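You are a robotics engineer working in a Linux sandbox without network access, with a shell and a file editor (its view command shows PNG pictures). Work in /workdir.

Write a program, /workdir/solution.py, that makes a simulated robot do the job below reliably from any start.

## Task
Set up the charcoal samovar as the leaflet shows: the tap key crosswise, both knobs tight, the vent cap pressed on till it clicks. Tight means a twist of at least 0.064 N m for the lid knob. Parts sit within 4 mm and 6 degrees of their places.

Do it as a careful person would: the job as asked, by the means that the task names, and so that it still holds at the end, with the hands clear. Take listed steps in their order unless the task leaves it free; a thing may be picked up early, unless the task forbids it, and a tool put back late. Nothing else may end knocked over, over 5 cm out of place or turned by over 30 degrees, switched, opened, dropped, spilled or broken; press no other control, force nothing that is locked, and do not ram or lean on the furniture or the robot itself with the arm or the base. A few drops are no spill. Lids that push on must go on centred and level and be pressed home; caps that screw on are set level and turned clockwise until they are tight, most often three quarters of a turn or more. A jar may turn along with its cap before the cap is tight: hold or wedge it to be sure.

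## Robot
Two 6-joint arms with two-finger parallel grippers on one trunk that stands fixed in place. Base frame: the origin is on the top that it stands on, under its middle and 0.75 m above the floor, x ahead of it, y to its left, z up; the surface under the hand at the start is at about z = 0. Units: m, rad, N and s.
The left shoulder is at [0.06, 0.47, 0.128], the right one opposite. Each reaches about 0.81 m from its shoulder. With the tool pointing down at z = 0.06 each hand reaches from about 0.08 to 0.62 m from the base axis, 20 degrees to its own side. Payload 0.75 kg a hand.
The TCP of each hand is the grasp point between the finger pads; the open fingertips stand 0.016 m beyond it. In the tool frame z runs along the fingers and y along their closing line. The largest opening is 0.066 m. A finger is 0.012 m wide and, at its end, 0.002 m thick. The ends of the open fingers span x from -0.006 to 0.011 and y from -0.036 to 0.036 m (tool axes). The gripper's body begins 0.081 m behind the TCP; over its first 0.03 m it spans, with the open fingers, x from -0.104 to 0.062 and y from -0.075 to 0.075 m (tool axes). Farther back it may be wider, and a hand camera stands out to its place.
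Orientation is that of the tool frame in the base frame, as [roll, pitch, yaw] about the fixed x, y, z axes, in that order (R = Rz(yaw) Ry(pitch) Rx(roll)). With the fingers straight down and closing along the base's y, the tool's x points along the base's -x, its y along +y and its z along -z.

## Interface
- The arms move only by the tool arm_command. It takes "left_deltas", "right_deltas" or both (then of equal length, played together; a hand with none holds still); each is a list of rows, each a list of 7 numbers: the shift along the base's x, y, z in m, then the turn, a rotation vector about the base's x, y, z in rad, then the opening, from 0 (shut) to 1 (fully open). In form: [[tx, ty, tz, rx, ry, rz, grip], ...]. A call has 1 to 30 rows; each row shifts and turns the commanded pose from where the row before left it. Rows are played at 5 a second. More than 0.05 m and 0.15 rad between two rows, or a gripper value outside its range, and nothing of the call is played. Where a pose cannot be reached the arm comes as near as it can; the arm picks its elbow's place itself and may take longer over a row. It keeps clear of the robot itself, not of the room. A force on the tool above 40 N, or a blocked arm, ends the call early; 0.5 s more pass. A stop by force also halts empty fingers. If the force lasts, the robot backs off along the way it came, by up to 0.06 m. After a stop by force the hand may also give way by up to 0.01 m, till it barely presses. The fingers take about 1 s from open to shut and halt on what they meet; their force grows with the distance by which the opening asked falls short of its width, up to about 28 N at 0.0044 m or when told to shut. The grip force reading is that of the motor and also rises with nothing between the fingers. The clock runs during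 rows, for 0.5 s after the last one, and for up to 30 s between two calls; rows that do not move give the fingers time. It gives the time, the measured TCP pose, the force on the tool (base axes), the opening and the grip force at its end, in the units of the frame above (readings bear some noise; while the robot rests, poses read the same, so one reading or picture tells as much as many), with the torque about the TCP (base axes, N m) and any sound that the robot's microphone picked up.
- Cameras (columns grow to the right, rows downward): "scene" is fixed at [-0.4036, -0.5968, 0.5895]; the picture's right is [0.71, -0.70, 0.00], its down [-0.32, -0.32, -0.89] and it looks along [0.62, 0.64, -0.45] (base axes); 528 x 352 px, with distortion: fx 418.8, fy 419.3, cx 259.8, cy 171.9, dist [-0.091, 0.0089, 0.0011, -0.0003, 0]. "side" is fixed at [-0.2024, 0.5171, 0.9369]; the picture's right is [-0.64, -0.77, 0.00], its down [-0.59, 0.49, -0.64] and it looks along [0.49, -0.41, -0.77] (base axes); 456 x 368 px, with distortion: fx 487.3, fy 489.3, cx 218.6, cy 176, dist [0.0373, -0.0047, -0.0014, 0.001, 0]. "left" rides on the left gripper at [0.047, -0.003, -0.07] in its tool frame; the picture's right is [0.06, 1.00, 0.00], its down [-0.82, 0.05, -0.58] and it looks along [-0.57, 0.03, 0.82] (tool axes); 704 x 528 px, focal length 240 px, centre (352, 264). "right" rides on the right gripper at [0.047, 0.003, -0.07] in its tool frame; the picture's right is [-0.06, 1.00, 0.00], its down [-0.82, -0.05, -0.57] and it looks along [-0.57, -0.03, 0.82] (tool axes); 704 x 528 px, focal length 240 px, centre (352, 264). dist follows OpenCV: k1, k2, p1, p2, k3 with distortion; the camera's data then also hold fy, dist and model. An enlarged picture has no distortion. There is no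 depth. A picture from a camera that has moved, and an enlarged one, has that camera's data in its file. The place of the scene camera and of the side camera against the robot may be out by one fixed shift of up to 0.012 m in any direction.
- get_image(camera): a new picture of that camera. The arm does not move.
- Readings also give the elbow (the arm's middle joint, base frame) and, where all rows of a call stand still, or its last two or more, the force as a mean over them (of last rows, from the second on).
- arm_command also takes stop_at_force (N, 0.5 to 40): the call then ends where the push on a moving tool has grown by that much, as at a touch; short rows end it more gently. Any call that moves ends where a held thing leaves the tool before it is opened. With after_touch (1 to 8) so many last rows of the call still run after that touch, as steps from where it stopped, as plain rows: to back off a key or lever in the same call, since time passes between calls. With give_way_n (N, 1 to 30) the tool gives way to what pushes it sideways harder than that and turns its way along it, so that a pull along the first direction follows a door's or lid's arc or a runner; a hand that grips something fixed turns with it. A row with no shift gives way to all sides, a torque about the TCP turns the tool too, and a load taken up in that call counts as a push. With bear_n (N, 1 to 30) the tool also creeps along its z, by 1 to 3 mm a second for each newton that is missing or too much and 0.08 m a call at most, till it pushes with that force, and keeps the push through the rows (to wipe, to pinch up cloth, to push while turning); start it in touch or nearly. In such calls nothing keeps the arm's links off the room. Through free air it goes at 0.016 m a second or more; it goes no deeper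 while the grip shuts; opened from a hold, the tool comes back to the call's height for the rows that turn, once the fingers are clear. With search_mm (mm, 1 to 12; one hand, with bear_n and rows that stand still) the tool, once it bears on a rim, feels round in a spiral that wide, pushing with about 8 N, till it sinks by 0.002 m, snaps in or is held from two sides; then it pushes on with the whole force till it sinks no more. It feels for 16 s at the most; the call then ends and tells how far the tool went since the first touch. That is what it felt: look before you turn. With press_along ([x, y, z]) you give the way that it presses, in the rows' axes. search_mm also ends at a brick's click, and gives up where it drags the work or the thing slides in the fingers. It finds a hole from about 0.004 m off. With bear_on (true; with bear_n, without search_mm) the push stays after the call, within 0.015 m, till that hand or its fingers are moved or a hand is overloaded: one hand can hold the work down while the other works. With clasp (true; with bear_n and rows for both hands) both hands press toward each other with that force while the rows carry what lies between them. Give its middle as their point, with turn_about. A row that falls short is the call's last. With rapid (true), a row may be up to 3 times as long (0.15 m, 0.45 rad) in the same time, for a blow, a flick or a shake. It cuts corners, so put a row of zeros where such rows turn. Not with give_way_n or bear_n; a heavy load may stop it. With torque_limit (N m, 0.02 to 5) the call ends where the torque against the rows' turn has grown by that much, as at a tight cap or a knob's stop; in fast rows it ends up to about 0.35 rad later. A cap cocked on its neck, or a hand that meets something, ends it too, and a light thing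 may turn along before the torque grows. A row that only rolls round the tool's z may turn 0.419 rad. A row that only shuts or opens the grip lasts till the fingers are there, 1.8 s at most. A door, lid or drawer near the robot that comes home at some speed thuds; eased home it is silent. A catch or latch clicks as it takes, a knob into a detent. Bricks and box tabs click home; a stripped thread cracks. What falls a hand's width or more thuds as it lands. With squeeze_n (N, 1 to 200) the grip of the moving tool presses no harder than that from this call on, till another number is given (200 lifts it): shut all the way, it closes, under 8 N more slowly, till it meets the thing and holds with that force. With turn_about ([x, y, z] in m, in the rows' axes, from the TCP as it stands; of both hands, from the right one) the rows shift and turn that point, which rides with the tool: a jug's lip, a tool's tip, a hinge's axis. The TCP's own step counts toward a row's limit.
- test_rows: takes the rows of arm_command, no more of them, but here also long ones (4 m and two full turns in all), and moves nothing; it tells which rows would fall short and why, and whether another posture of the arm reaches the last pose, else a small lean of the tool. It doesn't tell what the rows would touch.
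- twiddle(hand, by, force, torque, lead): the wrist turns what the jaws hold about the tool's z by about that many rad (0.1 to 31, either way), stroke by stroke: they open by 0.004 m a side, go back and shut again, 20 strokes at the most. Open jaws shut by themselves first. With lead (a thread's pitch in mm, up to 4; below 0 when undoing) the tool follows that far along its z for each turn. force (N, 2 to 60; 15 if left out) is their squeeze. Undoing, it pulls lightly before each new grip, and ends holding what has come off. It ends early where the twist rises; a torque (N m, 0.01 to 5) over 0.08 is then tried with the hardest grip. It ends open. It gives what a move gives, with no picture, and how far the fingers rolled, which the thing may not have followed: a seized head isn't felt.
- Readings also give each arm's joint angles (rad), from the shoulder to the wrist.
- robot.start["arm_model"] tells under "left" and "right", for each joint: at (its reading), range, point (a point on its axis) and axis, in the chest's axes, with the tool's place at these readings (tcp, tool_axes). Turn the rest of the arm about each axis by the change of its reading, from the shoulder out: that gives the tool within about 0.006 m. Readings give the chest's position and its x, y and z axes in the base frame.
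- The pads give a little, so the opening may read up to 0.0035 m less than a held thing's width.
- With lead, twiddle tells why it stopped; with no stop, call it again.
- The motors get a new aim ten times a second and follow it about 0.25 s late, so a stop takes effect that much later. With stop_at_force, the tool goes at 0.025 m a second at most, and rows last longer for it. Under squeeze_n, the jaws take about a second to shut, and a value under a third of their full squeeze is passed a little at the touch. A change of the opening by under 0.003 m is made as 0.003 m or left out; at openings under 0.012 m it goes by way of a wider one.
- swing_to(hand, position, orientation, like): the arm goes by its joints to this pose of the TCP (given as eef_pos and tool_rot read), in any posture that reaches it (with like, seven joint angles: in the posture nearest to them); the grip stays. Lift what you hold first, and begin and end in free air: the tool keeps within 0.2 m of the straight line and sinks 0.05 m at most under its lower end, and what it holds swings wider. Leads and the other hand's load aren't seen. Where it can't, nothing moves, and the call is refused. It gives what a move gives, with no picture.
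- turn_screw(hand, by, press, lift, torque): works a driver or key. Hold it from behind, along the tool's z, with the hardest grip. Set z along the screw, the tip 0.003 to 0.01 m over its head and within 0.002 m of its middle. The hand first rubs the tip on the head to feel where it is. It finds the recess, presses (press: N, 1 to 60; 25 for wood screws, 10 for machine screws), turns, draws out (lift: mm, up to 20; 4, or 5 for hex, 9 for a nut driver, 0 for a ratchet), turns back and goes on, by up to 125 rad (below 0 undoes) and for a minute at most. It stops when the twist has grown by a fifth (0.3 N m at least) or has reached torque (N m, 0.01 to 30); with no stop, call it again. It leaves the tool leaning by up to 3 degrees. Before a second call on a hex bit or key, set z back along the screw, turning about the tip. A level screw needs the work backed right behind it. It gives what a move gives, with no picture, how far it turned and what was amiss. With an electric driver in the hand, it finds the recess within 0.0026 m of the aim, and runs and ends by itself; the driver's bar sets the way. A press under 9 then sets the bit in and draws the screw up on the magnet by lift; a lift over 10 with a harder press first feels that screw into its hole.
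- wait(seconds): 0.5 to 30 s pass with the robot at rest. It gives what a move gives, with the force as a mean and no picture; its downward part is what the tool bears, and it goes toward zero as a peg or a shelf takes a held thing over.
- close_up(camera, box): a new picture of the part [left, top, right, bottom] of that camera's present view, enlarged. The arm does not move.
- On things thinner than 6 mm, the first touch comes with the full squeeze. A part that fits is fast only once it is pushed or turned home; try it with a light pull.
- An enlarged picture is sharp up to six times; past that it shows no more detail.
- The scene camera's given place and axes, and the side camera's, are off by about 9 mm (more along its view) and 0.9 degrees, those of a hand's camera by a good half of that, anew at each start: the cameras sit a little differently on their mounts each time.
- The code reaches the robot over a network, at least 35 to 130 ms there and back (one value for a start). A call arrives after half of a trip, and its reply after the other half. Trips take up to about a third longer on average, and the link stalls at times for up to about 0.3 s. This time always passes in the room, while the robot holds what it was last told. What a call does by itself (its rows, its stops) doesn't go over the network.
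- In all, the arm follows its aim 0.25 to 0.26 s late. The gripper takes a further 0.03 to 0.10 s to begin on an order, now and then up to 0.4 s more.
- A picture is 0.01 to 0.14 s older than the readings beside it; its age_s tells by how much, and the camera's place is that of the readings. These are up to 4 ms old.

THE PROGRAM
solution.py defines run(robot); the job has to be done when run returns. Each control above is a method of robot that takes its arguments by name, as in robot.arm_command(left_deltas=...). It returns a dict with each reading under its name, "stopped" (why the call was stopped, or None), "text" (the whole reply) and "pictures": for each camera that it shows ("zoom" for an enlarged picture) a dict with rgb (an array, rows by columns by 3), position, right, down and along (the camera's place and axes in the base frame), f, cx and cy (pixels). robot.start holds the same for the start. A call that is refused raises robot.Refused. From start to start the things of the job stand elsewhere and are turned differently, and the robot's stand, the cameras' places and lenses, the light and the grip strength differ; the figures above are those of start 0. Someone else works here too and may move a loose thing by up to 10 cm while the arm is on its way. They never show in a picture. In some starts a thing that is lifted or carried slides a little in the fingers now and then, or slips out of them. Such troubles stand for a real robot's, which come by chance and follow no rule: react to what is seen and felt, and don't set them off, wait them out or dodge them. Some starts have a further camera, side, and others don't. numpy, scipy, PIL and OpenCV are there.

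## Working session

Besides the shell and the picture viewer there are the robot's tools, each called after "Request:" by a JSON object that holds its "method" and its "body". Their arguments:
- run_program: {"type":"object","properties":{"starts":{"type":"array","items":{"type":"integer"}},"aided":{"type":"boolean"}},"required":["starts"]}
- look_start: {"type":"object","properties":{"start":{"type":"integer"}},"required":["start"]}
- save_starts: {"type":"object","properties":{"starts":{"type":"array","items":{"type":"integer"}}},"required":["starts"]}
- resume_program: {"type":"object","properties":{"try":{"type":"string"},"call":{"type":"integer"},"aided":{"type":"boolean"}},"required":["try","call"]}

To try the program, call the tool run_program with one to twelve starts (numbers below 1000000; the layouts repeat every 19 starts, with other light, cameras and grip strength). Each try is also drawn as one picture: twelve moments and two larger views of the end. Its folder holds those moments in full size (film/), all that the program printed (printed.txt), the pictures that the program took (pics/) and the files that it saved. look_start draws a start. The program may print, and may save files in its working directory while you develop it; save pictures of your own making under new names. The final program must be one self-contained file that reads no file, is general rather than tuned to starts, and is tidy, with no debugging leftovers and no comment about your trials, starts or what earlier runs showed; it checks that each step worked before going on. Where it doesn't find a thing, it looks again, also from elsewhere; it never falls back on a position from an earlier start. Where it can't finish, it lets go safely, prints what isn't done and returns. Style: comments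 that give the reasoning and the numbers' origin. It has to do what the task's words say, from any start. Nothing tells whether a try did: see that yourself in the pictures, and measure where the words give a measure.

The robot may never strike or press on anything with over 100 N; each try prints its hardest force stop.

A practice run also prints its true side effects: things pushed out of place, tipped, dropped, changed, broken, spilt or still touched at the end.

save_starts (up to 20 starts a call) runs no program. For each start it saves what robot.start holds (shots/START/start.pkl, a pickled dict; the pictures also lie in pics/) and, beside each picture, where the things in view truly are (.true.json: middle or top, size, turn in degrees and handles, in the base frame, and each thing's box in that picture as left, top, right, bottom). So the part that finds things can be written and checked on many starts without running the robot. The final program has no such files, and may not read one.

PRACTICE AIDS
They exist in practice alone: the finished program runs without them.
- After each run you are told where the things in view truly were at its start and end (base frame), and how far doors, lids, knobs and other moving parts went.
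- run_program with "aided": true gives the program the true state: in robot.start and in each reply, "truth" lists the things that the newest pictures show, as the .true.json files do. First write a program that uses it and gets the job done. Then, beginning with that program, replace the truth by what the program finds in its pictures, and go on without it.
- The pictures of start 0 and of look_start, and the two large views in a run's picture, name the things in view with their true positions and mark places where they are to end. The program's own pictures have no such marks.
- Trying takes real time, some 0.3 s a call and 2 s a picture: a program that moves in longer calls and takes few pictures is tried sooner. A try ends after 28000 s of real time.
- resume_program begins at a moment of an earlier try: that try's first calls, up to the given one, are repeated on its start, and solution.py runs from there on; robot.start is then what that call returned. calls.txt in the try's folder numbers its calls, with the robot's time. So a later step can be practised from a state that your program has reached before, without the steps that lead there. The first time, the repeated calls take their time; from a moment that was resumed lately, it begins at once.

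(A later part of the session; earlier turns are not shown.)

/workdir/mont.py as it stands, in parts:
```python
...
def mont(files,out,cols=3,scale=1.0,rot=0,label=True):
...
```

```bash
cd /workdir && cat src/c_shapes.py src/d_parts.py
```

```text
# ---------------------------------------------------------------- shapes (their sizes in mm)

def spread(a, b, spacing):
    """Points along the straight pieces from a[i] to b[i], and the piece of each."""
    counts = np.ceil(np.linalg.norm(b - a, axis=1) / spacing).astype(int)
    piece = np.repeat(np.arange(len(a)), counts)
    share = (np.arange(len(piece)) - (np.cumsum(counts) - counts)[piece] + 0.5) / counts[piece]
    return a[piece] + share[:, None] * (b - a)[piece], piece


def around(r, angle, z):
    return np.stack(np.broadcast_arrays(r * np.cos(angle), r * np.sin(angle), z), -1)


class Turned:
    """A solid of revolution: radius, height, radius, height ... from below, outward and up."""

    def __init__(self, outline, at=np.eye(4), rims=True):
        self.at, self.back = at, inv(at)
        self.outline = outline = np.reshape(outline, (-1, 2)) * MM
        self.normals = unit((np.roll(outline, -1, 0) - outline)[:, ::-1] * [1, -1])
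        self.rims = rims
        middle = [0, (outline[:, 1].min() + outline[:, 1].max()) / 2]
        self.centre = apply(at, [0, *middle])
        self.radius = np.linalg.norm(outline - middle, axis=1).max()
        # The signed distance over the half section, as a table.
        self.cell = max(0.12 * MM, self.radius / 500)
        self.corner = np.array([0, outline[:, 1].min() - 0.02])
        self.last = ((outline.max(0) + 0.02 - self.corner) / self.cell).astype(int)
        filled = cv2.fillPoly(np.zeros(self.last[::-1] + 1, np.uint8),
                              [np.rint((outline - self.corner) / self.cell).astype(np.int32)], 1)
        self.table = self.cell * (cv2.distanceTransform(1 - filled, cv2.DIST_L2, 0)
                                  - cv2.distanceTransform(filled, cv2.DIST_L2, 0))

    def distance(self, points):
        p = apply(self.back, points)
        r, z = np.hypot(p[..., 0], p[..., 1]) / self.cell, (p[..., 2] - self.corner[1]) / self.cell
        column, row = np.minimum(r, self.last[0]), np.clip(z, 0, self.last[1])
        return (self.table[(row + 0.5).astype(int), (column + 0.5).astype(int)]
                + np.hypot(r - column, z - row) * self.cell)

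    def circles(self, outline, spacing):
        angle, ring = spread(np.zeros((len(outline), 1)), 2 * np.pi * outline[:, :1], spacing)
        return angle[:, 0] / outline[ring, 0], ring

    def skin(self, spacing):
        outline = np.vstack([self.outline, spread(self.outline, np.roll(self.outline, -1, 0), spacing)[0]])
        angle, ring = self.circles(outline, spacing)
        return apply(self.at, around(outline[ring, 0], angle, outline[ring, 1]))

    def pieces(self):
        """Sets of points whose convex hulls together cover the solid."""
        rings = apply(self.at, around(self.outline[:, :1], np.arange(16) * np.pi / 8, self.outline[:, 1:]))
        return np.hstack([rings, np.roll(rings, -1, 0)])[self.normals[:, 0] > 0]

    def edges(self, eye, spacing):
        """Points and directions of the creases, and of the outline as seen from the eye."""
        eye, outline, normals = apply(self.back, eye), self.outline, self.normals
        away, bearing = np.hypot(*eye[:2]) + 1e-9, np.arctan2(eye[1], eye[0])
        angle, ring = self.circles(outline, spacing)
        sight = np.c_[away * np.cos(angle - bearing), np.full(len(ring), eye[2])] - outline[ring]
        facing = [(sight * n).sum(1) > 0 for n in (normals[ring], normals[ring - 1])]
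        crease = (normals[ring] * normals[ring - 1]).sum(1) < np.cos(35 * DEG)
        keep = ((facing[0] != facing[1]) | (crease & facing[0])) & self.rims
        points = [around(outline[ring, 0], angle, outline[ring, 1])[keep]]
        ways = [around(1, angle + np.pi / 2, 0)[keep]]
        # A cone's outline is the two lines along which the line of sight grazes it.
        place, side = spread(outline, np.roll(outline, -1, 0), spacing)
        n = normals[side]
        cosine = ((place * n).sum(1) - n[:, 1] * eye[2]) / (n[:, 0] * away + 1e-12)
        keep = (abs(cosine) < 1) & (place[:, 0] > 0)
        for sign in (-1, 1):
            angle = bearing + sign * np.arccos(cosine[keep])
            points.append(around(place[keep, 0], angle, place[keep, 1]))
            ways.append(around(-n[keep, 1], angle, n[keep, 0]))
        return apply(self.at, np.vstack(points)), np.vstack(ways) @ self.at[:3, :3].T


class Hull:
    """The convex solid round some corners."""

    def __init__(self, corners):
        corners = np.array(corners, float) * MM
        hull = ConvexHull(corners)
        self.planes = np.unique(hull.equations.round(6), axis=0)
        self.centre = (corners.min(0) + corners.max(0)) / 2
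        self.radius = np.linalg.norm(corners - self.centre, axis=1).max()
        ends = [np.delete(hull.simplices[face], k)
                for face, k in itertools.product(range(len(hull.simplices)), range(3))
                if face < hull.neighbors[face, k]
                and hull.equations[face, :3] @ hull.equations[hull.neighbors[face, k], :3] < 0.98]
        self.ends = corners[np.transpose(ends)]

    def distance(self, points):
        return (points @ self.planes[:, :3].T + self.planes[:, 3]).max(-1)

    def skin(self, spacing):
        return np.vstack([spread(*self.ends, spacing)[0], np.unique(np.vstack(self.ends), axis=0)])

    def pieces(self):
        return [self.skin(0.02)]

    def edges(self, eye, spacing):
        points, piece = spread(*self.ends, spacing)
        return points, unit(self.ends[1] - self.ends[0])[piece]


def block(x, y, z):
    return Hull(list(itertools.product(x, y, z)))


def pipe(radius, *course):
    """Round bars from each point of the course to the next."""
    course = np.array(course, float)
    return [Turned([0, 0, radius, 0, radius, length, 0, length], shift(a * MM) @ aligning(UP, b - a), False)
            for a, b, length in zip(course, course[1:], np.linalg.norm(np.diff(course, axis=0), axis=1))]


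class Thing:
    """Some solids with a pose. Its z is its axis, from its underside up."""

    def __init__(self, name, solids, colour=None, tilts=(0,)):
        self.name, self.solids, self.pose = name, solids, np.eye(4)
        self.colour = colour
        self.tilts = np.array(tilts) * DEG  # at which it can lie on a table
        self.round = len(solids) == 1
        self.centre = max(solids, key=lambda solid: solid.radius).centre
        self.radius = max(np.linalg.norm(s.centre - self.centre) + s.radius for s in solids)

    def at(self, pose):
        twin = copy.copy(self)
        twin.pose = pose
        return twin

    @property
    def middle(self):
        return apply(self.pose, self.centre)

    def skin(self, spacing):
        return np.vstack([solid.skin(spacing) for solid in self.solids])

    def distance(self, points, limit=0.06):
        """Signed distances of some points from the thing, as far as they are below the limit."""
        result = np.full(len(points), limit)
        near = np.flatnonzero(((points - self.middle) ** 2).sum(1) < (self.radius + limit) ** 2)
        local = apply(inv(self.pose), points[near])
        for solid in self.solids if len(near) else []:
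            close = ((local - solid.centre) ** 2).sum(1) < (solid.radius + limit) ** 2
            result[near[close]] = np.minimum(result[near[close]], solid.distance(local[close]))
        return result

    def hides(self, points, eye, margin=-0.3 * MM):
        """Which of the points does the thing, grown by the margin, hide from the eye?"""
        back = inv(self.pose)
        points, eye = apply(back, points), apply(back, eye)
        length = np.linalg.norm(eye - points, axis=1)
        way = (eye - points) / length[:, None]
        hidden = np.zeros(len(points), bool)
        for solid in self.solids:
            nearest = ((solid.centre - points) * way).sum(1)
            chord = (solid.radius + max(margin, 0)) ** 2 - ((solid.centre - points) ** 2).sum(1) + nearest ** 2
            chord = np.sqrt(np.maximum(chord, 0))
            rays = np.flatnonzero(~hidden & (chord > 0) & (nearest + chord > 0) & (nearest - chord < length))
            if len(rays):
                first = np.maximum(nearest - chord, 0.6 * MM)[rays, None]
                last = np.minimum(nearest + chord, length - 0.02)[rays, None]
                steps = np.linspace(0, 1, int(min(solid.radius / MM + 8, 48))) ** 1.5
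                along = (first + (last - first) * steps)[..., None] * way[rays, None]
                hidden[rays] = (solid.distance(points[rays, None] + along) < margin).any(1)
        return hidden


# ---------------------------------------------------------------- the parts and the robot
# All sizes were measured in close-ups from the calibrated hand cameras. In the finished samovar
# every part stands upright with its frame parallel to the samovar's, whose tap points along -x.

STUD = 0.054    # the studs stand this far to either side of the chimney,
VENT = 0.0513   # the vent this far toward the tap,
SOCKET = 0.120  # and the tap's socket this far out

BRASS, RED, BLACK = range(3)

BOARD = Thing("board", [block((-150, 150), (-310, 310), (-8, 0)),
                        Turned([7.5, 0, 19, 0, 19, 24.5, 18, 25.5, 7.5, 25.5], shift(-0.095, 0.125, 0))])
SAMOVAR = Thing("samovar", [
    Turned([0, 12, 46.5, 12, 31.4, 28, 31.4, 52, 34, 58, 52, 63.5, 66, 73.5, 72, 83.5, 75, 92, 75, 93.5,
            76.3, 95, 75, 96.5, 75, 162.5, 76.3, 164, 75, 165.5, 75, 169.5, 70.8, 177, 71.5, 178, 71.5, 187,
            66.3, 187, 66.3, 179.5, 71, 168, 71, 100, 50, 70, 21.7, 70, 21.7, 233, 20.5, 234, 18, 234,
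            18, 100, 0, 100]),
    Turned([0, 85, 9, 85, 11.8, 89, 11.8, 117, 8.6, 117, 7.3, 115.5, 7.3, 92, 0, 92], shift(-SOCKET, 0, 0)),
    block((-51, 51), (-51, 51), (9, 14)),
    *pipe(7, (-73, 0, 103), (-109, 0, 103)), *pipe(5, (-130, 0, 103), (-147, 0, 99), (-153, 0, 79)),
    *[bar for side in (-1, 1) for bar in pipe(6.5, (-30, 104 * side, 152), (30, 104 * side, 152))],
    *[bar for side in (-1, 1) for x in (-25, 25) for bar in pipe(3, (x, 70 * side, 152), (x, 98 * side, 152))]],
    BRASS)
KEY = Thing("tap key", [
    Turned([0, 0, 7, 0, 7, 23, 11, 23, 11, 27, 0, 27]),
    Hull([(x, side * y, z) for x in (-2.75, 2.75) for side in (-1, 1)
          for y, z in ((5, 27), (18, 43), (14, 55), (0, 61))])], BRASS, (0, 103))
LID = Thing("ring lid", [
    Turned([22.5, 0, 65, 0, 65, 4.5, 73.8, 4.5, 73.8, 6.8, 72.2, 8, 69, 7.8, 68, 8.7, 67, 7.8, 37, 10, 36, 11,
            35, 10.2, 27.6, 10.2, 27.6, 27.8, 26.8, 28.6, 22.5, 28.6]),
    *[Turned([0, 8, 2.5, 8, 2.5, 20.3, 1.4, 21.5, 0, 21.5], shift(0, y, 0)) for y in (STUD, -STUD)],
    Turned([0, 8, 4, 8, 4, 18.8, 2.6, 20.2, 0, 20.2], shift(-VENT, 0, 0))], BRASS)
KNOB = Thing("knob", [Turned([3.2, 0, 7.9, 0, 7.9, 13, 12.3, 16.8, 12.3, 27.3, 5.8, 32, 0, 32, 0, 14, 3.2, 14])],
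             BLACK, (0, 88, 180))
CAP = Thing("vent cap", [Turned([5.3, 0, 8.3, 0, 8.3, 14.5, 3.2, 18, 3.5, 21, 2.7, 22, 0, 22, 0, 12, 4.4, 12,
                                 4.4, 0.7])], BRASS, (0, 90))
CROWN = Thing("crown", [Turned([22.7, 0, 27.3, 0, 27.3, 27, 31, 29, 31, 38.6, 27.8, 38.6, 27.8, 32.3, 22.7, 31])],
              BRASS, (0, 85, 180))
POT = Thing("teapot", [
    Turned([0, 0, 25.6, 0, 25.6, 6.4, 35, 11.5, 41.5, 19, 45, 33, 43, 45.5, 37.4, 56.5, 26.5, 64.5, 26.5, 75,
            22.8, 75, 22.8, 63.5, 40, 40, 31, 10, 0, 6]),
    *pipe(3.7, (0, -37, 55), (0, -58, 57), (0, -69, 43), (0, -65, 27), (0, -55, 20), (0, -40, 20)),
    *pipe(5.3, (0, 45, 29), (0, 60, 45), (0, 71, 65))], RED)
POT_LID = Thing("teapot lid", [
    Turned([0, 0, 21.8, 0, 21.8, 6.3, 28, 6.3, 28, 9.3, 18, 14.3, 6, 16.3, 9, 20.4, 9, 28.6, 5.5, 31, 0, 31])],
    RED, (0, 132))

# One finger from its pad's plane outward, and the rest of the hand, in the tool frame.
FINGER = Thing("finger", [Hull([(x, y, z) for z, xs, ys in (
    (16, (-3.5, 8.5), (0, 2)), (0, (-8, 12), (0, 9)), (-25, (-18, 21), (3, 22)), (-45, (-27, 30), (4, 26)),
    (-70, (-20, 22), (4, 24))) for x in xs for y in ys])])
FINGERS = (FINGER, Thing("finger", [Hull(np.vstack(FINGER.solids[0].ends) / MM * [1, -1, 1])]))
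PALM = Thing("palm", [block((-35, 25), (-75, 75), (-95, -70)), block((-110, 0), (-27, 27), (-138, -88)),
                      block((30, 62), (-22, 22), (-100, -74)), block((-35, 35), (-35, 35), (-215, -95))])
LINK = Thing("arm", pipe(32, (0, 0, -320), (0, 0, 20)))  # upper arm or forearm, back from its far joint
ARM_FOOT = Thing("arm foot", [Turned([0, -128, 105, -128, 105, -50, 60, -40, 60, 35, 0, 35])])
TRUNK = Thing("trunk", [Turned([0, 0, 45, 0, 45, 45, 35, 95, 0, 95]), *pipe(20, (0, 0, 60), (-200, 0, 710))])


def arm_things(arm, q, gap):
    """The arm as things that block a way or a view, fingers first."""
    elbow, wrist, tool = arm.base(arm.errors) @ arm.chain(q + arm.errors[:6])
    return [FINGERS[0].at(tool @ shift(0, gap / 2, 0)), FINGERS[1].at(tool @ shift(0, -gap / 2, 0)),
            PALM.at(tool), LINK.at(wrist), LINK.at(elbow)]
```

```bash
cd /workdir && cat src/e_vision.py
```

```text
# ---------------------------------------------------------------- pictures

class View:
    """A picture from a hand's camera, with the joint angles that it was taken at."""

    def __init__(self, arm, other, picture):
        self.arm, self.rgb = arm, picture["rgb"]
        self.focal, self.centre = picture["f"], np.array([picture["cx"], picture["cy"]]) - 0.5
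        stated = np.eye(4)
        stated[:3] = np.transpose([picture[key] for key in ("right", "down", "along", "position")])
        self.q = arm.refined(arm.q, stated, Arm.CAMERA[arm.name])
        self.postures = [(arm, self.q, arm.gap), (other, other.q, other.gap)]
        self.smooth = cv2.GaussianBlur(self.rgb, (0, 0), 0.8)
        self.place()

    def place(self):
        self.pose = self.arm.tool(self.q) @ self.arm.mount()
        self.eye = self.pose[:3, 3]
        self.arms = [thing for posture in self.postures for thing in arm_things(*posture)]

    def project(self, points):
        """Pixels, and pixels to a metre there."""
        local = (points - self.eye) @ self.pose[:3, :3]
        scale = self.focal / np.maximum(local[..., 2], 1e-3)
        return self.centre + local[..., :2] * scale[..., None], scale

    def shows(self, pixels, border=3):
        return ((pixels > border) & (pixels < np.array(self.rgb.shape[1::-1]) - 1 - border)).all(-1)

    def sees(self, points, things):
        """Which points are in the picture and not behind a thing or an arm?"""
        seen = self.shows(self.project(points)[0])
        for thing, margin in [(t, -0.3 * MM) for t in things] + [(t, 1.5 * MM) for t in self.arms]:
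            if seen.any():
                seen[seen] = ~thing.hides(points[seen], self.eye, margin)
        return seen

    def tint(self, colour):
        """How well each pixel has this colour, 0 to 1. Ratios of channels don't change with shade."""
        red, green, blue = np.moveaxis(np.log(self.smooth + np.float32(8)) - self.arm.cast, 2, 0)
        if colour == BRASS:  # green over blue is 0.5 to 1 on brass, 0.3 on the board
            margin = np.minimum(green - blue - 0.42, 0.75 - red + green)
        elif colour == RED:  # red over green is 1 and more on the teapot, 0.4 on the board
            margin = np.minimum(red - green - 0.62, 0.3 - green + blue)
        else:
            margin = np.minimum(0.19 - np.hypot(red - green, green - blue), 0.5 * (np.log(115) - green))
        return np.clip(0.5 + margin / 0.16, 0, 1).astype(np.float32)

    def cover(self, things):
        """A picture that is 0 where these things or the arms are, and 1 elsewhere."""
        free = np.ones(self.rgb.shape[:2], np.uint8)
        for thing in [*things, *self.arms]:
            for piece in [piece for solid in thing.solids for piece in solid.pieces()]:
                pixels, scale = self.project(apply(thing.pose, piece))
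                ahead = scale < self.focal / 0.004
                if ahead.sum() > 2:
                    cv2.fillConvexPoly(free, cv2.convexHull(pixels[ahead].clip(-2e4, 2e4).astype(np.int32)), 0)
        return cv2.erode(free, np.ones((3, 3)), iterations=int(self.focal / 120)).astype(np.float32)


def wide_pixels(camera, points):
    """Where points lie in the whole picture of a hand camera with this pose (or these poses)."""
    local = (points - camera[..., None, :3, 3]) @ camera[..., :3, :3]
    return [352, 264] + 240 * local[..., :2] / np.maximum(local[..., 2:], 1e-3)


def sample(image, pixels):
    """The image's values at an array of pixels (rows, columns, 2)."""
    return cv2.remap(image, pixels.astype(np.float32), None, cv2.INTER_LINEAR, borderMode=cv2.BORDER_REPLICATE)


def matches(views):
    """Rays to the same feature from two views: both views' numbers and both rays, as arrays."""
    sift, features = cv2.SIFT_create(1200, contrastThreshold=0.03), []
    for view in views:
        keys, codes = sift.detectAndCompute(cv2.cvtColor(view.rgb, cv2.COLOR_RGB2GRAY), None)
        pixels = cv2.KeyPoint_convert(keys) - 0.25  # SIFT's doubled first octave shifts them by this
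        features.append((np.c_[(pixels - view.centre) / view.focal, np.ones(len(keys))],
                         np.sqrt(codes / codes.sum(1, keepdims=True))))
    found = []
    for i, j in itertools.combinations(range(len(views)), 2):
        likeness = features[i][1] @ features[j][1].T
        each, best = np.arange(len(likeness)), likeness.argmax(1)
        first = likeness[each, best]
        good = first >= likeness.max(0)[best]
        likeness[each, best] = 0
        good &= 1 - first < 0.6 * (1 - likeness.max(1))  # Lowe's ratio test, squared
        a, b = features[i][0][good], features[j][0][best[good]]
        stays = np.linalg.norm(a - b, axis=1) < 0.015  # the hand's own fingers
        found.append(np.c_[np.tile([i, j], (len(a), 1)), a, b][~stays])
    found = np.vstack(found)
    return found[:, 0].astype(int), found[:, 1].astype(int), found[:, 2:5], found[:, 5:]


def calibrate(arms, views):
    """Find the joints' zeros and the cameras' mounts at which matched rays meet.

    The motors' readings are off by degrees, but by the same in every posture. Returns the
    median miss in pixels and the points where the rays met.
    """
    i, j, a, b = matches(views)
    owner, q = np.array([arms.index(v.arm) for v in views]), np.array([v.q for v in views])
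    # How far each error is expected to go, from the data sheet. It settles what rays can't show.
    expected = np.tile([1.5 * DEG, 0.5 * DEG, 0.5 * DEG] + [4 * DEG] * 3 + [5 * MM] * 3 + [0.4 * DEG] * 3
                       + [1 * MM] * 3 + [0.2 * DEG] * 2, 2)

    def rays(errors):
        poses = np.zeros((len(views), 4, 4))
        for k, (arm, own) in enumerate(zip(arms, errors.reshape(2, -1))):
            poses[owner == k] = arm.tool(q[owner == k], own) @ arm.mount(own)
        R, eye = poses[:, :3, :3], poses[:, :3, 3]
        u, v = np.einsum("nij,nj->ni", R[i], a), np.einsum("nij,nj->ni", R[j], b)
        across = np.cross(eye[i] - eye[j], v), np.cross(eye[i] - eye[j], u)
        slope = [np.einsum("nij,ni->nj", R[k][:, :, :2], c) for k, c in zip((i, j), across)]
        miss = views[0].focal * (u * across[0]).sum(1) / np.linalg.norm(np.hstack(slope), axis=1)
        return miss, eye[i], unit(u), eye[j], unit(v)

    errors = np.concatenate([arm.errors for arm in arms])
    for scale in (20, 10, 5, 3, 2, 1, 1, 0.6, 0.6, 0.4, 0.4, 0.4, 0.4):
        miss = rays(errors)[0]
        J = np.transpose([rays(errors + step)[0] - miss for step in np.eye(len(errors)) * 1e-6]) / 1e-6
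        # Neighbouring matches share their errors, so each counts as a tenth of a measurement.
        weight = 0.1 / (scale ** 2 + miss ** 2) * (abs(miss) < 5 * scale)
        errors = errors - np.linalg.solve(J.T * weight @ J + np.diag(expected ** -2.0),
                                          J.T @ (weight * miss) + errors / expected ** 2)
    for arm, own in zip(arms, errors.reshape(2, -1)):
        arm.errors = own
        # The fingers, low in every picture, are grey: they tell the camera's colour cast.
        grey = np.log(np.median([v.smooth[400:460, 150:200] for v in views if v.arm is arm], (0, 1, 2)) + 8)
        arm.cast = grey - grey.mean()
    for view in views:
        view.place()
    miss, p, u, r, v = rays(errors)
    normal = np.cross(u, v)
    square = (normal ** 2).sum(1) + 1e-12
    reach = (np.cross(r - p, v) * normal).sum(1) / square
    good = (abs(miss) < 0.7) & (square > np.sin(8 * DEG) ** 2) & (reach > 0)
    return np.median(abs(miss)), (p + reach[:, None] * u)[good]


# ---------------------------------------------------------------- fitting a shape to its edges

def edge_clues(thing, view, others, reach, solids=None):
    """Search across each edge of the thing that the view should show for edges in the picture.

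    Returns, for each point on an edge, how a shift and turn of the thing moves it across the
    edge, and the offsets (both in metres at the thing) and strengths of the picture's edges.
    """
    spacing = np.clip(thing.radius / 22, 1 * MM, 4 * MM)
    eye = apply(inv(thing.pose), view.eye)
    points, ways = map(np.vstack, zip(*[solid.edges(eye, spacing) for solid in solids or thing.solids]))
    points, ways = apply(thing.pose, points), ways @ thing.pose[:3, :3].T
    seen = view.sees(points, [thing, *others])
    points, ways = points[seen], ways[seen]
    if not len(points):
        return np.zeros((0, 6)), np.zeros((0, 4)), np.zeros((0, 4)), 1.0
    across = unit(np.cross(points - view.eye, ways))
    pixels = view.project(points)[0]
    along = unit(view.project(points + 1e-4 * ways)[0] - pixels)
    normal = along[:, ::-1] * [1, -1]
    scale = ((view.project(points + 1e-4 * across)[0] - pixels) * normal).sum(1) / 1e-4
    half = int(np.clip(reach * np.median(abs(scale)), 3, 40)) + 2
    steps = np.arange(-half, half + 1.0)
    line = pixels[:, None] + steps[:, None] * normal[:, None]
    colour = sum(sample(view.smooth, line + k * along[:, None]).astype(np.float32) for k in (-1.5, 0, 1.5)) / 3
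    contrast = np.linalg.norm(colour[:, 2:] - colour[:, :-2], axis=2) / (colour[:, 1:-1].mean(2) + 40)
    left, middle, right = contrast[:, :-2], contrast[:, 1:-1], contrast[:, 2:]
    peak = (middle > left) & (middle >= right) & view.shows(line[:, 2:-2], 0)
    offset = steps[2:-2] + 0.5 * (left - right) / np.minimum(left - 2 * middle + right, -1e-6)
    # The grain gives contrasts of up to 0.03; from 0.2 on an edge is as sure as it gets.
    strength = np.where(peak, np.clip((middle - 0.03) / 0.17, 0, 1) ** 0.5, 0)
    best = np.argsort(-strength * np.exp(-(steps[2:-2] / half) ** 2), 1)[:, :4]
    return (np.c_[across, np.cross(points - thing.middle, across)],
            np.take_along_axis(offset, best, 1) / scale[:, None], np.take_along_axis(strength, best, 1),
            1 / np.median(abs(scale)))


def agreement(thing, views, others, solids=None, blur=0.4 * MM):
    """For each point on the thing's edges, 0 to 1: do the pictures have an edge there?"""
    result = []
    for view in views:
        _, offset, strength, pixel = edge_clues(thing, view, others, 2 * blur, solids)
        result.append((strength * np.exp(-0.5 * (offset / max(blur, 0.7 * pixel)) ** 2)).max(1))
    return np.concatenate(result)


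def fit(thing, views, others=(), reaches=(4, 2, 1), solids=None, doubt=(10 * MM, 15 * DEG)):
    """The thing, moved so that its edges lie on the pictures'. reaches: how far to search (mm)."""
    first = thing
    prior = np.repeat(doubt, 3) ** -2.0
    for reach in np.array(reaches) * MM:
        clues = [edge_clues(thing, view, others, reach, solids) for view in views]
        J, offset, strength = (np.vstack([clue[k] for clue in clues]) for k in range(3))
        pixel = np.concatenate([np.full(len(clue[0]), clue[3]) for clue in clues])
        gone = between(first.pose @ shift(first.centre), thing.pose @ shift(thing.centre))
        step = np.zeros(6)
        for share in (0.6, 0.5, 0.4, 0.35, 0.3, 0.25, 0.25, 0.25):
            blur = np.maximum(share * reach, 0.6 * pixel)
            miss = offset - (J @ step)[:, None]
            belief = strength * np.exp(-0.5 * (miss / blur[:, None]) ** 2)
            belief /= (belief.sum(1, keepdims=True) + 0.2) * blur[:, None] ** 2 * 10
            step += np.linalg.solve(J.T * belief.sum(1) @ J + np.diag(prior),
                                    J.T @ (belief * miss).sum(1) - prior * (gone + step))
        thing = thing.at(moved(thing.pose @ shift(thing.centre), step) @ shift(-thing.centre))
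    return thing


def spun(thing, views, others):
    """The thing, turned about its axis to where its handles, studs and the like are seen."""
    turns = [thing.at(thing.pose @ T) for T in about(2, np.arange(0, 360, 4) * DEG)]
    return max(turns, key=lambda t: (agreement(t, views, others, t.solids[1:], 1.5 * MM) - 0.35).sum())


# ---------------------------------------------------------------- finding a part by its colour

class Votes:
    """A grid of cells, each with the share of the views in which it has a colour."""

    def __init__(self, views, colour, others, low, high, cell):
        self.low, self.cell = np.array(low), cell
        grid = np.stack(np.meshgrid(*map(np.arange, low, high, [cell] * 3), indexing="ij"), -1)
        flat = grid.astype(np.float32).reshape(len(grid), -1, 3)
        total = 0
        for view in views:
            free = view.cover(others)
            pixels, scale = view.project(flat)
            total = total + (scale < view.focal / 0.02)[..., None] * cv2.remap(
                np.dstack([view.tint(colour) * free, free]), pixels.astype(np.float32), None, cv2.INTER_LINEAR)
        # What only one or two views show can't be told from what lies behind it.
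        share = total[..., 0] / (total[..., 1] + 0.7)
        self.share = (share ** 2).reshape(grid.shape[:3])

    def at(self, points):
        index = np.rint((points - self.low) / self.cell).astype(int).clip(0, np.array(self.share.shape) - 1)
        return self.share[index[..., 0], index[..., 1], index[..., 2]]

    def peaks(self, radius, count):
        """The middles (x, y) of the strongest patches of about this radius."""
        flat = self.share.max(2).astype(np.float32)
        size = 0.4 * radius / self.cell
        flat = cv2.GaussianBlur(flat, (0, 0), size) - 0.5 * cv2.GaussianBlur(flat, (0, 0), 3 * size)
        tops = np.argwhere(flat >= cv2.dilate(flat, np.ones((int(4 * size) | 1,) * 2)))
        return self.low[:2] + self.cell * tops[np.argsort(-flat[tuple(tops.T)])[:count]]

    def guesses(self, thing, place, floor):
        """For each way of lying: how well the thing, at its best near this place, fills the cells."""
        random = np.random.default_rng(0)
        skin = random.permutation(thing.skin(thing.radius / 10))[:150]
        shell = thing.centre + random.uniform(-1, 1, (4000, 3)) * (thing.radius + 0.012)
        apart = thing.at(np.eye(4)).distance(shell)
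        shell = shell[(apart > 0.004) & (apart < 0.012)][:100]
        steps = np.linspace(-1, 1, 9) * max(0.35 * thing.radius, 0.008)
        shifts = np.array(list(itertools.product(place[0] + steps, place[1] + steps, floor + np.array([1, 5, 9]) * MM)))
        found = []
        for tilt in thing.tilts:
            for yaw in [0] if thing.round and abs(np.sin(tilt)) < 0.1 else np.arange(0, 360, 20) * DEG:
                T = about(2, yaw) @ about(1, tilt) @ shift(-thing.centre)
                T = shift(0, 0, -apply(T, skin)[:, 2].min()) @ T
                score = (self.at(apply(T, skin) + shifts[:, None]).mean(1)
                         - 0.7 * self.at(apply(T, shell) + shifts[:, None]).mean(1))
                found.append((score.max(), thing.at(shift(shifts[score.argmax()]) @ T)))
        return sorted(found, key=lambda guess: -guess[0])


def leaning_board(points):
    """The leaflet: the steep plane on which most of the points lie, as a slab down to the table."""
    points = points[(abs(points - [0.4, 0, 0.17]) < [0.4, 0.65, 0.14]).all(1)]
    random, best = np.random.default_rng(0), points[:0]
    for a, b, c in random.choice(points, (300, 3)) if len(points) else []:
        normal = unit(np.cross(b - a, c - a))
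        on = points[abs((points - a) @ normal) < 3 * MM]
        if 0.01 < abs(normal[2]) < 0.7 and len(on) > len(best):
            best, facing = on, normal * np.sign(normal[2])
    if len(best) < 40:
        return None
    across = unit(np.cross(UP, facing))
    rise, middle = np.cross(facing, across), best.mean(0)
    ends = np.percentile((best - middle) @ across, [1, 99]) + [-0.03, 0.03]  # its margins are blank
    top = np.percentile(best[:, 2], 99) + 0.025
    face = np.array([middle + end * across + (z - middle[2]) / rise[2] * rise for end in ends for z in (0, top)])
    return Thing("leaflet", [Hull(np.vstack([face, face * [1, 1, 0] - 0.07 * facing * [1, 1, 0]]) / MM)])
```

```bash
cd /workdir && cat src/f_world.py src/g_eyes.py solution.py dev/devlib.py dev/draw.py /tmp/a.py
```

```text
# ---------------------------------------------------------------- keeping clear of things

class World:
    """Where things are, as last seen, and ways for an arm between them."""

    ROOM = 0.014  # kept free on the way: a moving arm cuts corners and trails by about this much
    FINGER_POINTS = [finger.skin(4 * MM) for finger in FINGERS]
    PALM_POINTS = PALM.skin(14 * MM)

    def __init__(self, arms):
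        self.arms = arms
        self.things = {}
        self.floor = 0.0
        self.random = np.random.default_rng(0)

    def scene(self, *without):
        """All that stands about or is held, except the things with these names."""
        held = [arm.held.at(arm.tool() @ arm.held.pose) for arm in self.arms if arm.held]
        return [thing for thing in [*self.things.values(), *held] if thing.name not in without]

    def clearance(self, arm, qs, gap=None, held=None, without=(), alone=False):
        """For each posture, how far the arm and what it holds stay from everything else."""
        qs = np.atleast_2d(qs)
        result = np.full(len(qs), -1.0)
        valid = np.flatnonzero(np.isfinite(qs).all(1))
        for first in range(0, len(valid), 200):
            some = valid[first:first + 200]
            result[some] = self.room(arm, qs[some], arm.gap if gap is None else gap, held, without, alone)
        return result

    def room(self, arm, qs, gap, held, without, alone):
        elbow, wrist, tool = (arm.base(arm.errors) @ T for T in arm.chain(qs + arm.errors[:6]))
        fine = [self.FINGER_POINTS[0] + [0, gap / 2, 0], self.FINGER_POINTS[1] - [0, gap / 2, 0]]
        if held:
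            fine.append(apply(held.pose, held.skin(max(4 * MM, held.radius / 8))))
        local = np.vstack([*fine, self.PALM_POINTS])
        hand = local @ tool[:, :3, :3].transpose(0, 2, 1) + tool[:, None, :3, 3]
        elbow, wrist = elbow[:, None, :3, 3], wrist[:, None, :3, 3]
        share = np.linspace(0, 1, 10)[:, None]
        links = np.hstack([elbow + share * (wrist - elbow), elbow + 0.45 * share * (arm.shoulder - elbow)])
        points = np.hstack([hand, links])
        # Fingers are drawn exactly, the palm only by its edges and the links by their axes.
        pad = np.repeat([0, 0.008, 0.045], [len(local) - len(self.PALM_POINTS), len(self.PALM_POINTS), 20])
        other = self.arms[arm is self.arms[0]]
        obstacles = [(thing, 0) for thing in self.scene(*without, arm.held and arm.held.name)]
        obstacles += [(TRUNK, 0.01)] + [(ARM_FOOT.at(shift(a.shoulder)), 0.01) for a in self.arms]
        if not alone:
            obstacles += [(thing, 0.02) for thing in arm_things(other, other.q, other.gap)]
        flat = points.reshape(-1, 3)
        low, high = flat.min(0), flat.max(0)
        room = flat[:, 2] - self.floor
        for thing, extra in obstacles:
            if np.linalg.norm(np.clip(thing.middle, low, high) - thing.middle) < thing.radius + 0.1:
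                room = np.minimum(room, thing.distance(flat, 0.1) - extra)
        # The camera's bracket can swing into the arm's own forearm.
        palm, forearm = hand[:, local[:, 0] < -0.05] - wrist, unit(elbow - wrist)
        along = np.maximum((palm * forearm).sum(2, keepdims=True), 0.06)
        own = np.linalg.norm(palm - along * forearm, axis=2).min(1)
        return np.where(own > 0.04, (room.reshape(len(qs), -1) - pad).min(1), -1.0)

    def route(self, arm, goal):
        """Corners of a clear joint-space way to the goal: straight, over the top, or by a search."""
        ends = np.array([arm.q, goal])
        tight = self.clearance(arm, ends, held=arm.held) - 1.5 * MM

        def clear(a, b):
            qs = np.linspace(a, b, int(abs(b - a) @ [45, 45, 40, 15, 18, 9]) + 2)
            # Near a tight end the way need only grow roomier.
            need = (tight + 0.04 * np.linalg.norm(qs[:, None] - ends, axis=2)).min(1).clip(max=self.ROOM)
            return all((self.clearance(arm, qs[k::3], held=arm.held) >= need[k::3]).all() for k in range(3))

        def shortened(path):
            for last in range(len(path) - 1, 1, -1):
                if clear(path[0], path[last]):
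                    return [path[last]] + shortened(path[last:])
            return [path[1]] + shortened(path[1:]) if len(path) > 1 else []

        if clear(*ends):
            return [goal]
        for height in (0.12, 0.2, 0.3, 0.36, 0.42):
            raised = [arm.solve(shift(0, 0, max(height - T[2, 3], 0)) @ T) for T in arm.tool(ends)]
            path = [ends[0], *[q for q in raised if np.isfinite(q).all()], goal]
            if all(clear(a, b) for a, b in zip(path, path[1:])):
                return shortened(path)
        trees = [[[ends[0]]], [[goal]]]  # each branch is a whole way from its root
        for attempt in range(600):
            grown, far = trees[attempt % 2], trees[1 - attempt % 2]
            q = self.random.normal(ends[0] + self.random.random() * (goal - ends[0]), 0.5).clip(arm.low, arm.high)
            branch = min(grown, key=lambda way: np.linalg.norm(way[-1] - q))
            q = branch[-1] + (q - branch[-1]) * min(1, self.random.uniform(0.1, 0.6) / np.linalg.norm(q - branch[-1]))
            if clear(branch[-1], q):
                grown.append(branch + [q])
                meets = min(far, key=lambda way: np.linalg.norm(way[-1] - q))
                if clear(q, meets[-1]):
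                    path = grown[-1] + meets[::-1]
                    return shortened(path[::-1] if attempt % 2 else path)
        raise Trouble(f"the {arm.name} arm has no clear way")


# ---------------------------------------------------------------- looking

class Eyes:
    """Takes pictures with the hand cameras and keeps the world up to date."""

    # Postures of the left arm (the right one's are their mirror images) that show every spot of the
    # table at least four times and bend each joint enough to tell its error from the others'.
    SURVEY = np.array([
        [-1.57, 0.25, 1.09, 0.71, 1.72, -1.29], [-0.73, 0.16, 1.23, -0.75, 1.77, -1.32],
        [-0.85, 0.27, 0.91, 0.42, 1.94, -1.88], [-1.13, -0.68, 1.70, -0.20, 1.65, -1.78],
        [0.05, -0.25, 1.41, -0.29, 1.98, -1.64], [0.16, -0.65, 2.52, -0.94, 1.53, -1.24],
        [-1.40, -0.75, 2.22, 0.09, 1.69, -0.17], [-1.67, -0.01, 1.52, 0.09, 1.97, 0.28],
        [-1.69, 0.02, 1.80, 0.14, 1.56, 1.77], [-1.50, 0.19, 1.18, 0.71, 1.61, 1.62],
        [-1.48, -0.74, 1.88, 0.46, 1.79, 1.35], [-0.01, 0.06, 1.30, -0.84, 1.97, 1.40],
        [0.17, -0.44, 2.39, -0.90, 1.81, 1.79], [-0.13, -0.72, 2.60, -0.88, 0.92, 1.73]])
    REST = np.array([-0.3, -0.7, 1.85, 0, 1.75, 0])  # folded up beside its foot, out of the way

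    def __init__(self, body, world):
        self.body, self.world = body, world

    def go(self, arm, q, rest=0):
        stopped = self.body.follow(arm, self.world.route(arm, q), rest=rest)
        if stopped:
            raise Trouble(f"the {arm.name} arm was stopped on its way: {stopped}")

    def park(self, arm):
        q = self.REST * arm.mirror
        if abs(arm.q - q).max() > 0.1:
            self.go(arm, q)

    def picture(self, arm, points=None):
        """The whole view of the arm's camera, or a close-up of these points."""
        if points is None:
            picture = self.body.robot.get_image(camera=arm.name)["pictures"][arm.name]
        else:
            pixels = wide_pixels(arm.tool() @ arm.mount(), points)
            low, high = pixels.min(0), pixels.max(0)
            # A sixth of the picture's width is as far as enlarging helps.
            half = np.array([4, 3]) * np.clip(((high - low) / [8, 6]).max(), 14.75, 88)
            middle = np.clip((low + high) / 2, half, [704, 528] - half)
            picture = self.body.robot.close_up(
                camera=arm.name, box=[*map(float, middle - half), *map(float, middle + half)])["pictures"]["zoom"]
        return View(arm, self.body.other(arm), picture)

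    def survey(self):
        views = []
        for arm in self.body.arms:
            self.park(self.body.other(arm))
            for q in self.SURVEY * arm.mirror:
                self.go(arm, q, rest=2)
                views.append(self.picture(arm))
            self.park(arm)
        return views
import sys; sys.path.insert(0,'/workdir/dev')
from devlib import *
def run(robot):
    b=Body(robot); w=World(b.arms); e=Eyes(b,w)
    w.things['u']=Thing('u',[block((140,800),(-250,250),(0,255)),block((340,800),(-600,600),(0,265)),block((-100,800),(-350,350),(0,100)),block((150,800),(-600,600),(0,100))])
    for a in b.arms: b.sync(a)
    V=e.survey(); t=time.time(); m,P=calibrate(b.arms,V); save_views(V,'survey.pkl'); np.save('P.npy',P)
    print(b.reply['time_s'],time.time()-t,len(P))
    for a in b.arms: print(a.errors[:6]/DEG,a.errors[6:9]*1e3,a.errors[9:12]/DEG,a.errors[12:15]*1e3,a.errors[15:]/DEG)
import glob
for _f in sorted(glob.glob('/workdir/src/*.py')): exec(compile(open(_f).read(),_f,'exec'))
np.set_printoptions(precision=2,suppress=True,linewidth=200)
import pickle,os,sys,time
def save_views(views,path):
    pickle.dump([dict(arm=v.arm.name,rgb=v.rgb,focal=v.focal,centre=v.centre,q=v.q,post=[(a.name,q,g) for a,q,g in v.postures],errors={a.name:a.errors for a,_,_ in v.postures}) for v in views],open(path,'wb'))
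def load_views(path,s=0):
    st=pickle.load(open(f'/workdir/shots/{s%19}/start.pkl','rb')); A={n:Arm(n,st) for n in('left','right')}; out=[]
    for d in pickle.load(open(path,'rb')):
        for n in A: A[n].errors=d['errors'][n]
        v=View.__new__(View); v.arm=A[d['arm']]; v.rgb,v.focal,v.centre,v.q=d['rgb'],d['focal'],d['centre'],d['q']; v.postures=[(A[n],q,g) for n,q,g in d['post']]
        v.smooth=cv2.GaussianBlur(v.rgb,(0,0),.8); v.place(); out.append(v)
    return list(A.values()),out
def truth(s):
    import json
    T={}
    for f in glob.glob(f'/workdir/shots/{s%19}/pics/*.true.json'):
        d=json.load(open(f))
        for t in (d if isinstance(d,list) else d['things']): T[(t['name'],tuple(t['centre']))]=t
    return list(T.values())
def recast(arms,views):
    for arm in arms:
        grey=np.log(np.median([v.smooth[400:460,150:200] for v in views if v.arm is arm],(0,1,2))+8); arm.cast=grey-grey.mean()
NAMES={'samovar':'charcoal samovar','tap key':'tap key','ring lid':'ring lid','knob':'lid knob','vent cap':'steam vent cap','crown':'samovar crown','teapot':'small teapot','teapot lid':'small teapot lid'}
def versus(t,T,off=0):
    n=NAMES[t.name.replace('left ','').replace('right ','').replace('second ','').replace('first ','')]; sk=t.skin(.003); c=apply(t.pose,(sk.min(0)+sk.max(0))/2)-off
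    b=min([x for x in T if x['name']==n],key=lambda x:np.linalg.norm(x['centre']-c)); return (c-b['centre'])*1e3,round(tilt_of(t.pose)/DEG),b['tilt'],round(wrap(yaw_of(t.pose)-(b['yaw']+90)*DEG)/DEG)
from devlib import *
sys.path.insert(0,'/workdir')
from mont import mont
def overlay(v,things,others=(),col=(0,255,0),hands=False,up=1,sp=None):
    im=v.rgb.copy()
    if up!=1: im=cv2.resize(im,None,fx=up,fy=up,interpolation=cv2.INTER_CUBIC)
    for t in things:
        eye=apply(inv(t.pose),v.eye); sc=v.project(t.middle)[1]*up
        P=apply(t.pose,np.vstack([s.edges(eye,sp or min(9/sc,.005))[0] for s in t.solids])); P=P[v.sees(P,[*things,*others])]
        for u in (v.project(P)[0]+.5)*up-.5: cv2.circle(im,tuple(np.rint(u*16).astype(int)),14,col,-1,cv2.LINE_AA,4)
    if hands:
        for t in v.arms:
            P=apply(t.pose,t.skin(.002)); u,s=v.project(P)
            for u in (u[v.shows(u)&(s<v.focal/.01)]+.5)*up-.5: cv2.circle(im,tuple(np.rint(u*16).astype(int)),14,(255,0,255),-1,cv2.LINE_AA,4)
    return im
def side(v,t,ra,rb,res=.1,grid=5,over=True):
    """rectify on the plane through the thing's axis that faces the camera (mm)"""
    e=apply(inv(t.pose),v.eye); a=unit(np.array([-e[1],e[0],0]))
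    u=np.arange(ra[0],ra[1],res); w=np.arange(rb[1],rb[0],-res)
    P=apply(t.pose,(u[None,:,None]*a+w[:,None,None]*UP)*MM); im=cv2.remap(v.rgb,v.project(P)[0].astype(np.float32),None,cv2.INTER_CUBIC)
    ov=im.copy()
    for g in np.arange(np.ceil(ra[0]/grid),ra[1]/grid)*grid:
        k=int(round((g-ra[0])/res)); cv2.line(ov,(k,0),(k,len(w)),(0,255,255),1); cv2.putText(im,'%d'%g,(k+1,10),0,.35,(0,255,0))
    for g in np.arange(np.ceil(rb[0]/grid),rb[1]/grid)*grid:
        k=int(round((rb[1]-g)/res)); cv2.line(ov,(0,k),(len(u),k),(0,255,255),1); cv2.putText(im,'%d'%g,(1,k-1),0,.35,(0,255,0))
    return cv2.addWeighted(im,.75,ov,.25,0)
import sys; sys.path.insert(0,'/workdir/dev')
from draw import *
np.set_printoptions(precision=1)
for s in map(int,sys.argv[1:]):
    arms,V=load_views(f'runs/012_start{s}/survey.pkl',s); recast(arms,V); T=truth(s); t0=time.time()
    L=leaning_board(np.load(f'runs/012_start{s}/P.npy')); e=np.vstack(L.solids[0].ends); tl=[t for t in T if 'leaflet' in t['name']][0]
    print(s,'cast',arms[0].cast*100,arms[1].cast*100,'leaflet',e.min(0)*1e3,e.max(0)*1e3,tl['centre'])
    known=[TRUNK,L]+[ARM_FOOT.at(shift(a.shoulder)) for a in arms]; off=0
    for th in(SAMOVAR,LID,CROWN,POT,POT_LID,KEY,KNOB,KNOB,CAP):
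        cell=np.clip(th.radius/12,.003,.01)
        v=Votes(V,th.colour,known,(-.1,-.5,0),(.65,.5,2*th.centre[2]+.03),cell)
        G=sorted([v.guesses(th,p,0)[0] for p in v.peaks(th.radius,3)],key=lambda g:-g[0]); t=G[0][1]
        vs=sorted(V,key=lambda w:-w.sees(apply(t.pose,t.skin(t.radius/2)),known).mean()*w.project(t.middle)[1])[:6]
        f=fit(t,vs,known,reaches=np.array([3,2,1,.6])*cell/MM)
        print('  %-10s'%th.name,np.array([g[0] for g in G])*100,*versus(t,T,off),' fit',*versus(f,T,off),agreement(f,vs,known,blur=.8*MM).mean().round(2),round(time.time()-t0))
        if th is SAMOVAR: off=versus(f,T)[0]*MM
        known.append(f)
```

```bash
cd /workdir && ls start0/pics runs | head -40; cat shots/0/pics/*side.true.json | head -c 3000; cat mont.py
```

```text
runs:
002_start1
003_start5
004_start5
005_start5
006_start5
006_start7
007_start5
008_start5
009_start5
010_start5
011_start0
011_start3
012_start0
012_start1
012_start12
012_start3
012_start7
012_start8

start0/pics:
000_left.json
000_left.png
000_right.json
000_right.png
000_scene.json
000_scene.png
000_side.json
000_side.png
{"time_s": 0.0, "things": [{"name": "tap key", "centre": [0.225, 0.125, 0.039], "size": [0.036, 0.022, 0.061], "yaw": -117.0, "tilt": 0, "foot_top_z": [0.008, 0.069], "box": [223, 220, 240, 239]}, {"name": "ring lid", "centre": [0.335, 0.197, 0.023], "size": [0.148, 0.148, 0.029], "yaw": -90.0, "tilt": 0, "foot_top_z": [0.008, 0.037], "box": [170, 193, 207, 246]}, {"name": "samovar crown", "centre": [0.198, 0.25, 0.028], "size": [0.062, 0.062, 0.039], "yaw": -17.0, "tilt": 0, "foot_top_z": [0.008, 0.047], "box": [178, 256, 209, 290]}, {"name": "small teapot", "centre": [0.359, -0.255, 0.046], "size": [0.152, 0.09, 0.075], "yaw": 51.0, "tilt": 0, "foot_top_z": [0.008, 0.083],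 "box": [288, 96, 340, 131]}, {"name": "small teapot lid", "centre": [0.169, -0.298, 0.024], "size": [0.056, 0.056, 0.031], "yaw": -36.0, "tilt": 0, "foot_top_z": [0.008, 0.039], "box": [363, 147, 387, 165]}, {"name": "lid knob", "centre": [0.223, -0.223, 0.021], "size": [0.025, 0.025, 0.032], "yaw": -19.0, "tilt": 93, "foot_top_z": [0.007, 0.034], "box": [331, 150, 345, 163]}, {"name": "lid knob", "centre": [0.145, -0.211, 0.021], "size": [0.025, 0.025, 0.032], "yaw": 110.0, "tilt": 93, "foot_top_z": [0.007, 0.034], "box": [353, 171, 366, 185]}, {"name": "steam vent cap", "centre": [0.118, 0.107, 0.01], "size": [0.017, 0.017, 0.022], "yaw": -134.0, "tilt": 81, "foot_top_z": [-0.003, 0.023], "box": [266, 260, 276, 271]}, {"name": "charcoal samovar", "centre": [0.269, -0.025, 0.125], "size": [0.22, 0.232, 0.234], "yaw": -90.0, "tilt": 0, "foot_top_z": [0.008, 0.242], "box": [211, 100, 308, 201]}, {"name": "tea board", "centre": [0.275, -0.025, 0.017], "size": [0.62, 0.3, 0.034], "yaw": -90.0, "tilt": 0, "foot_top_z": [0.0, 0.034], "box": [162, 111, 397, 316]}, {"name": "charcoal samovar leaflet", "centre": [0.539, 0.28, 0.133], "size": [0.42, 0.193, 0.265], "yaw": -91.0, "tilt": 0, "foot_top_z": [0.0, 0.265], "box": [-21, 49, 178, 264]}]}import sys
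from PIL import Image, ImageDraw
def mont(files,out,cols=3,scale=1.0,rot=0,label=True):
    ims=[Image.open(f).convert('RGB') if isinstance(f,str) else Image.fromarray(f) for f in files]
    if rot: ims=[i.rotate(rot) for i in ims]
    ims=[i.resize((int(i.width*scale),int(i.height*scale)),Image.LANCZOS) if scale!=1 else i for i in ims]
    w=max(i.width for i in ims);h=max(i.height for i in ims)
    rows=(len(ims)+cols-1)//cols
    W=Image.new('RGB',(w*cols,h*rows))
    for j,i in enumerate(ims):
        W.paste(i,(w*(j%cols),h*(j//cols)))
        if label: ImageDraw.Draw(W).text((w*(j%cols)+3,h*(j//cols)+3),files[j].split('/')[-1] if isinstance(files[j],str) else str(j),fill=(0,255,0))
    W.save(out)
if __name__=='__main__':
    mont(sys.argv[5:],sys.argv[1],int(sys.argv[2]),float(sys.argv[3]),int(sys.argv[4]))
```

View /workdir/start0/pics/000_side.png

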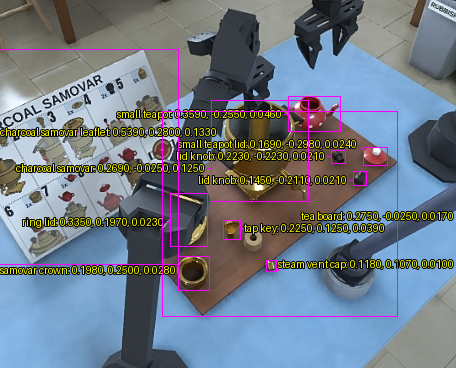

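```bash
cd /workdir && python3 -c "
from mont import mont
import glob
f=[glob.glob(f'shots/{s}/pics/*_left.png')[0] for s in range(19)]
mont(f,'v/a.png',5,0.42)"; cat /tmp/b.py
```

```text
import sys; sys.path.insert(0,'/workdir/dev')
from draw import *
ims=[]
for s in (0,8,12):
    arms,V=load_views(f'runs/012_start{s}/survey.pkl',s); recast(arms,V); T=truth(s)
    L=leaning_board(np.load(f'runs/012_start{s}/P.npy')); known=[TRUNK,L]+[ARM_FOOT.at(shift(a.shoulder)) for a in arms]
    c=[t for t in T if t['name']=='charcoal samovar'][0]['centre']; S=SAMOVAR.at(shift(c[0]+.041,c[1],.008))
    g=np.stack(np.meshgrid(np.arange(.65,-.1,-.002),np.arange(.5,-.5,-.002),[0.],indexing='ij'),-1)[:,:,0]
    for z,kn in((.15,known),(.018,known+[S])):
        tot=0;n=0
        for v in V:
            f=v.cover(kn); p,sc=v.project(g+[0,0,z]); r=cv2.remap(np.dstack([v.tint(RED)*f,v.tint(BRASS)*f,v.tint(BLACK)*f,f]),p.astype(np.float32),None,1)*(sc<v.focal/.02)[...,None]; tot=tot+r
        ims.append((tot[...,:3]/(tot[...,3:]+.3)*255).astype(np.uint8))
    ims.append(np.dstack([np.clip(tot[...,3]*25,0,255).astype(np.uint8)]*3))
mont(ims,'v/a.png',3,1.1)
```

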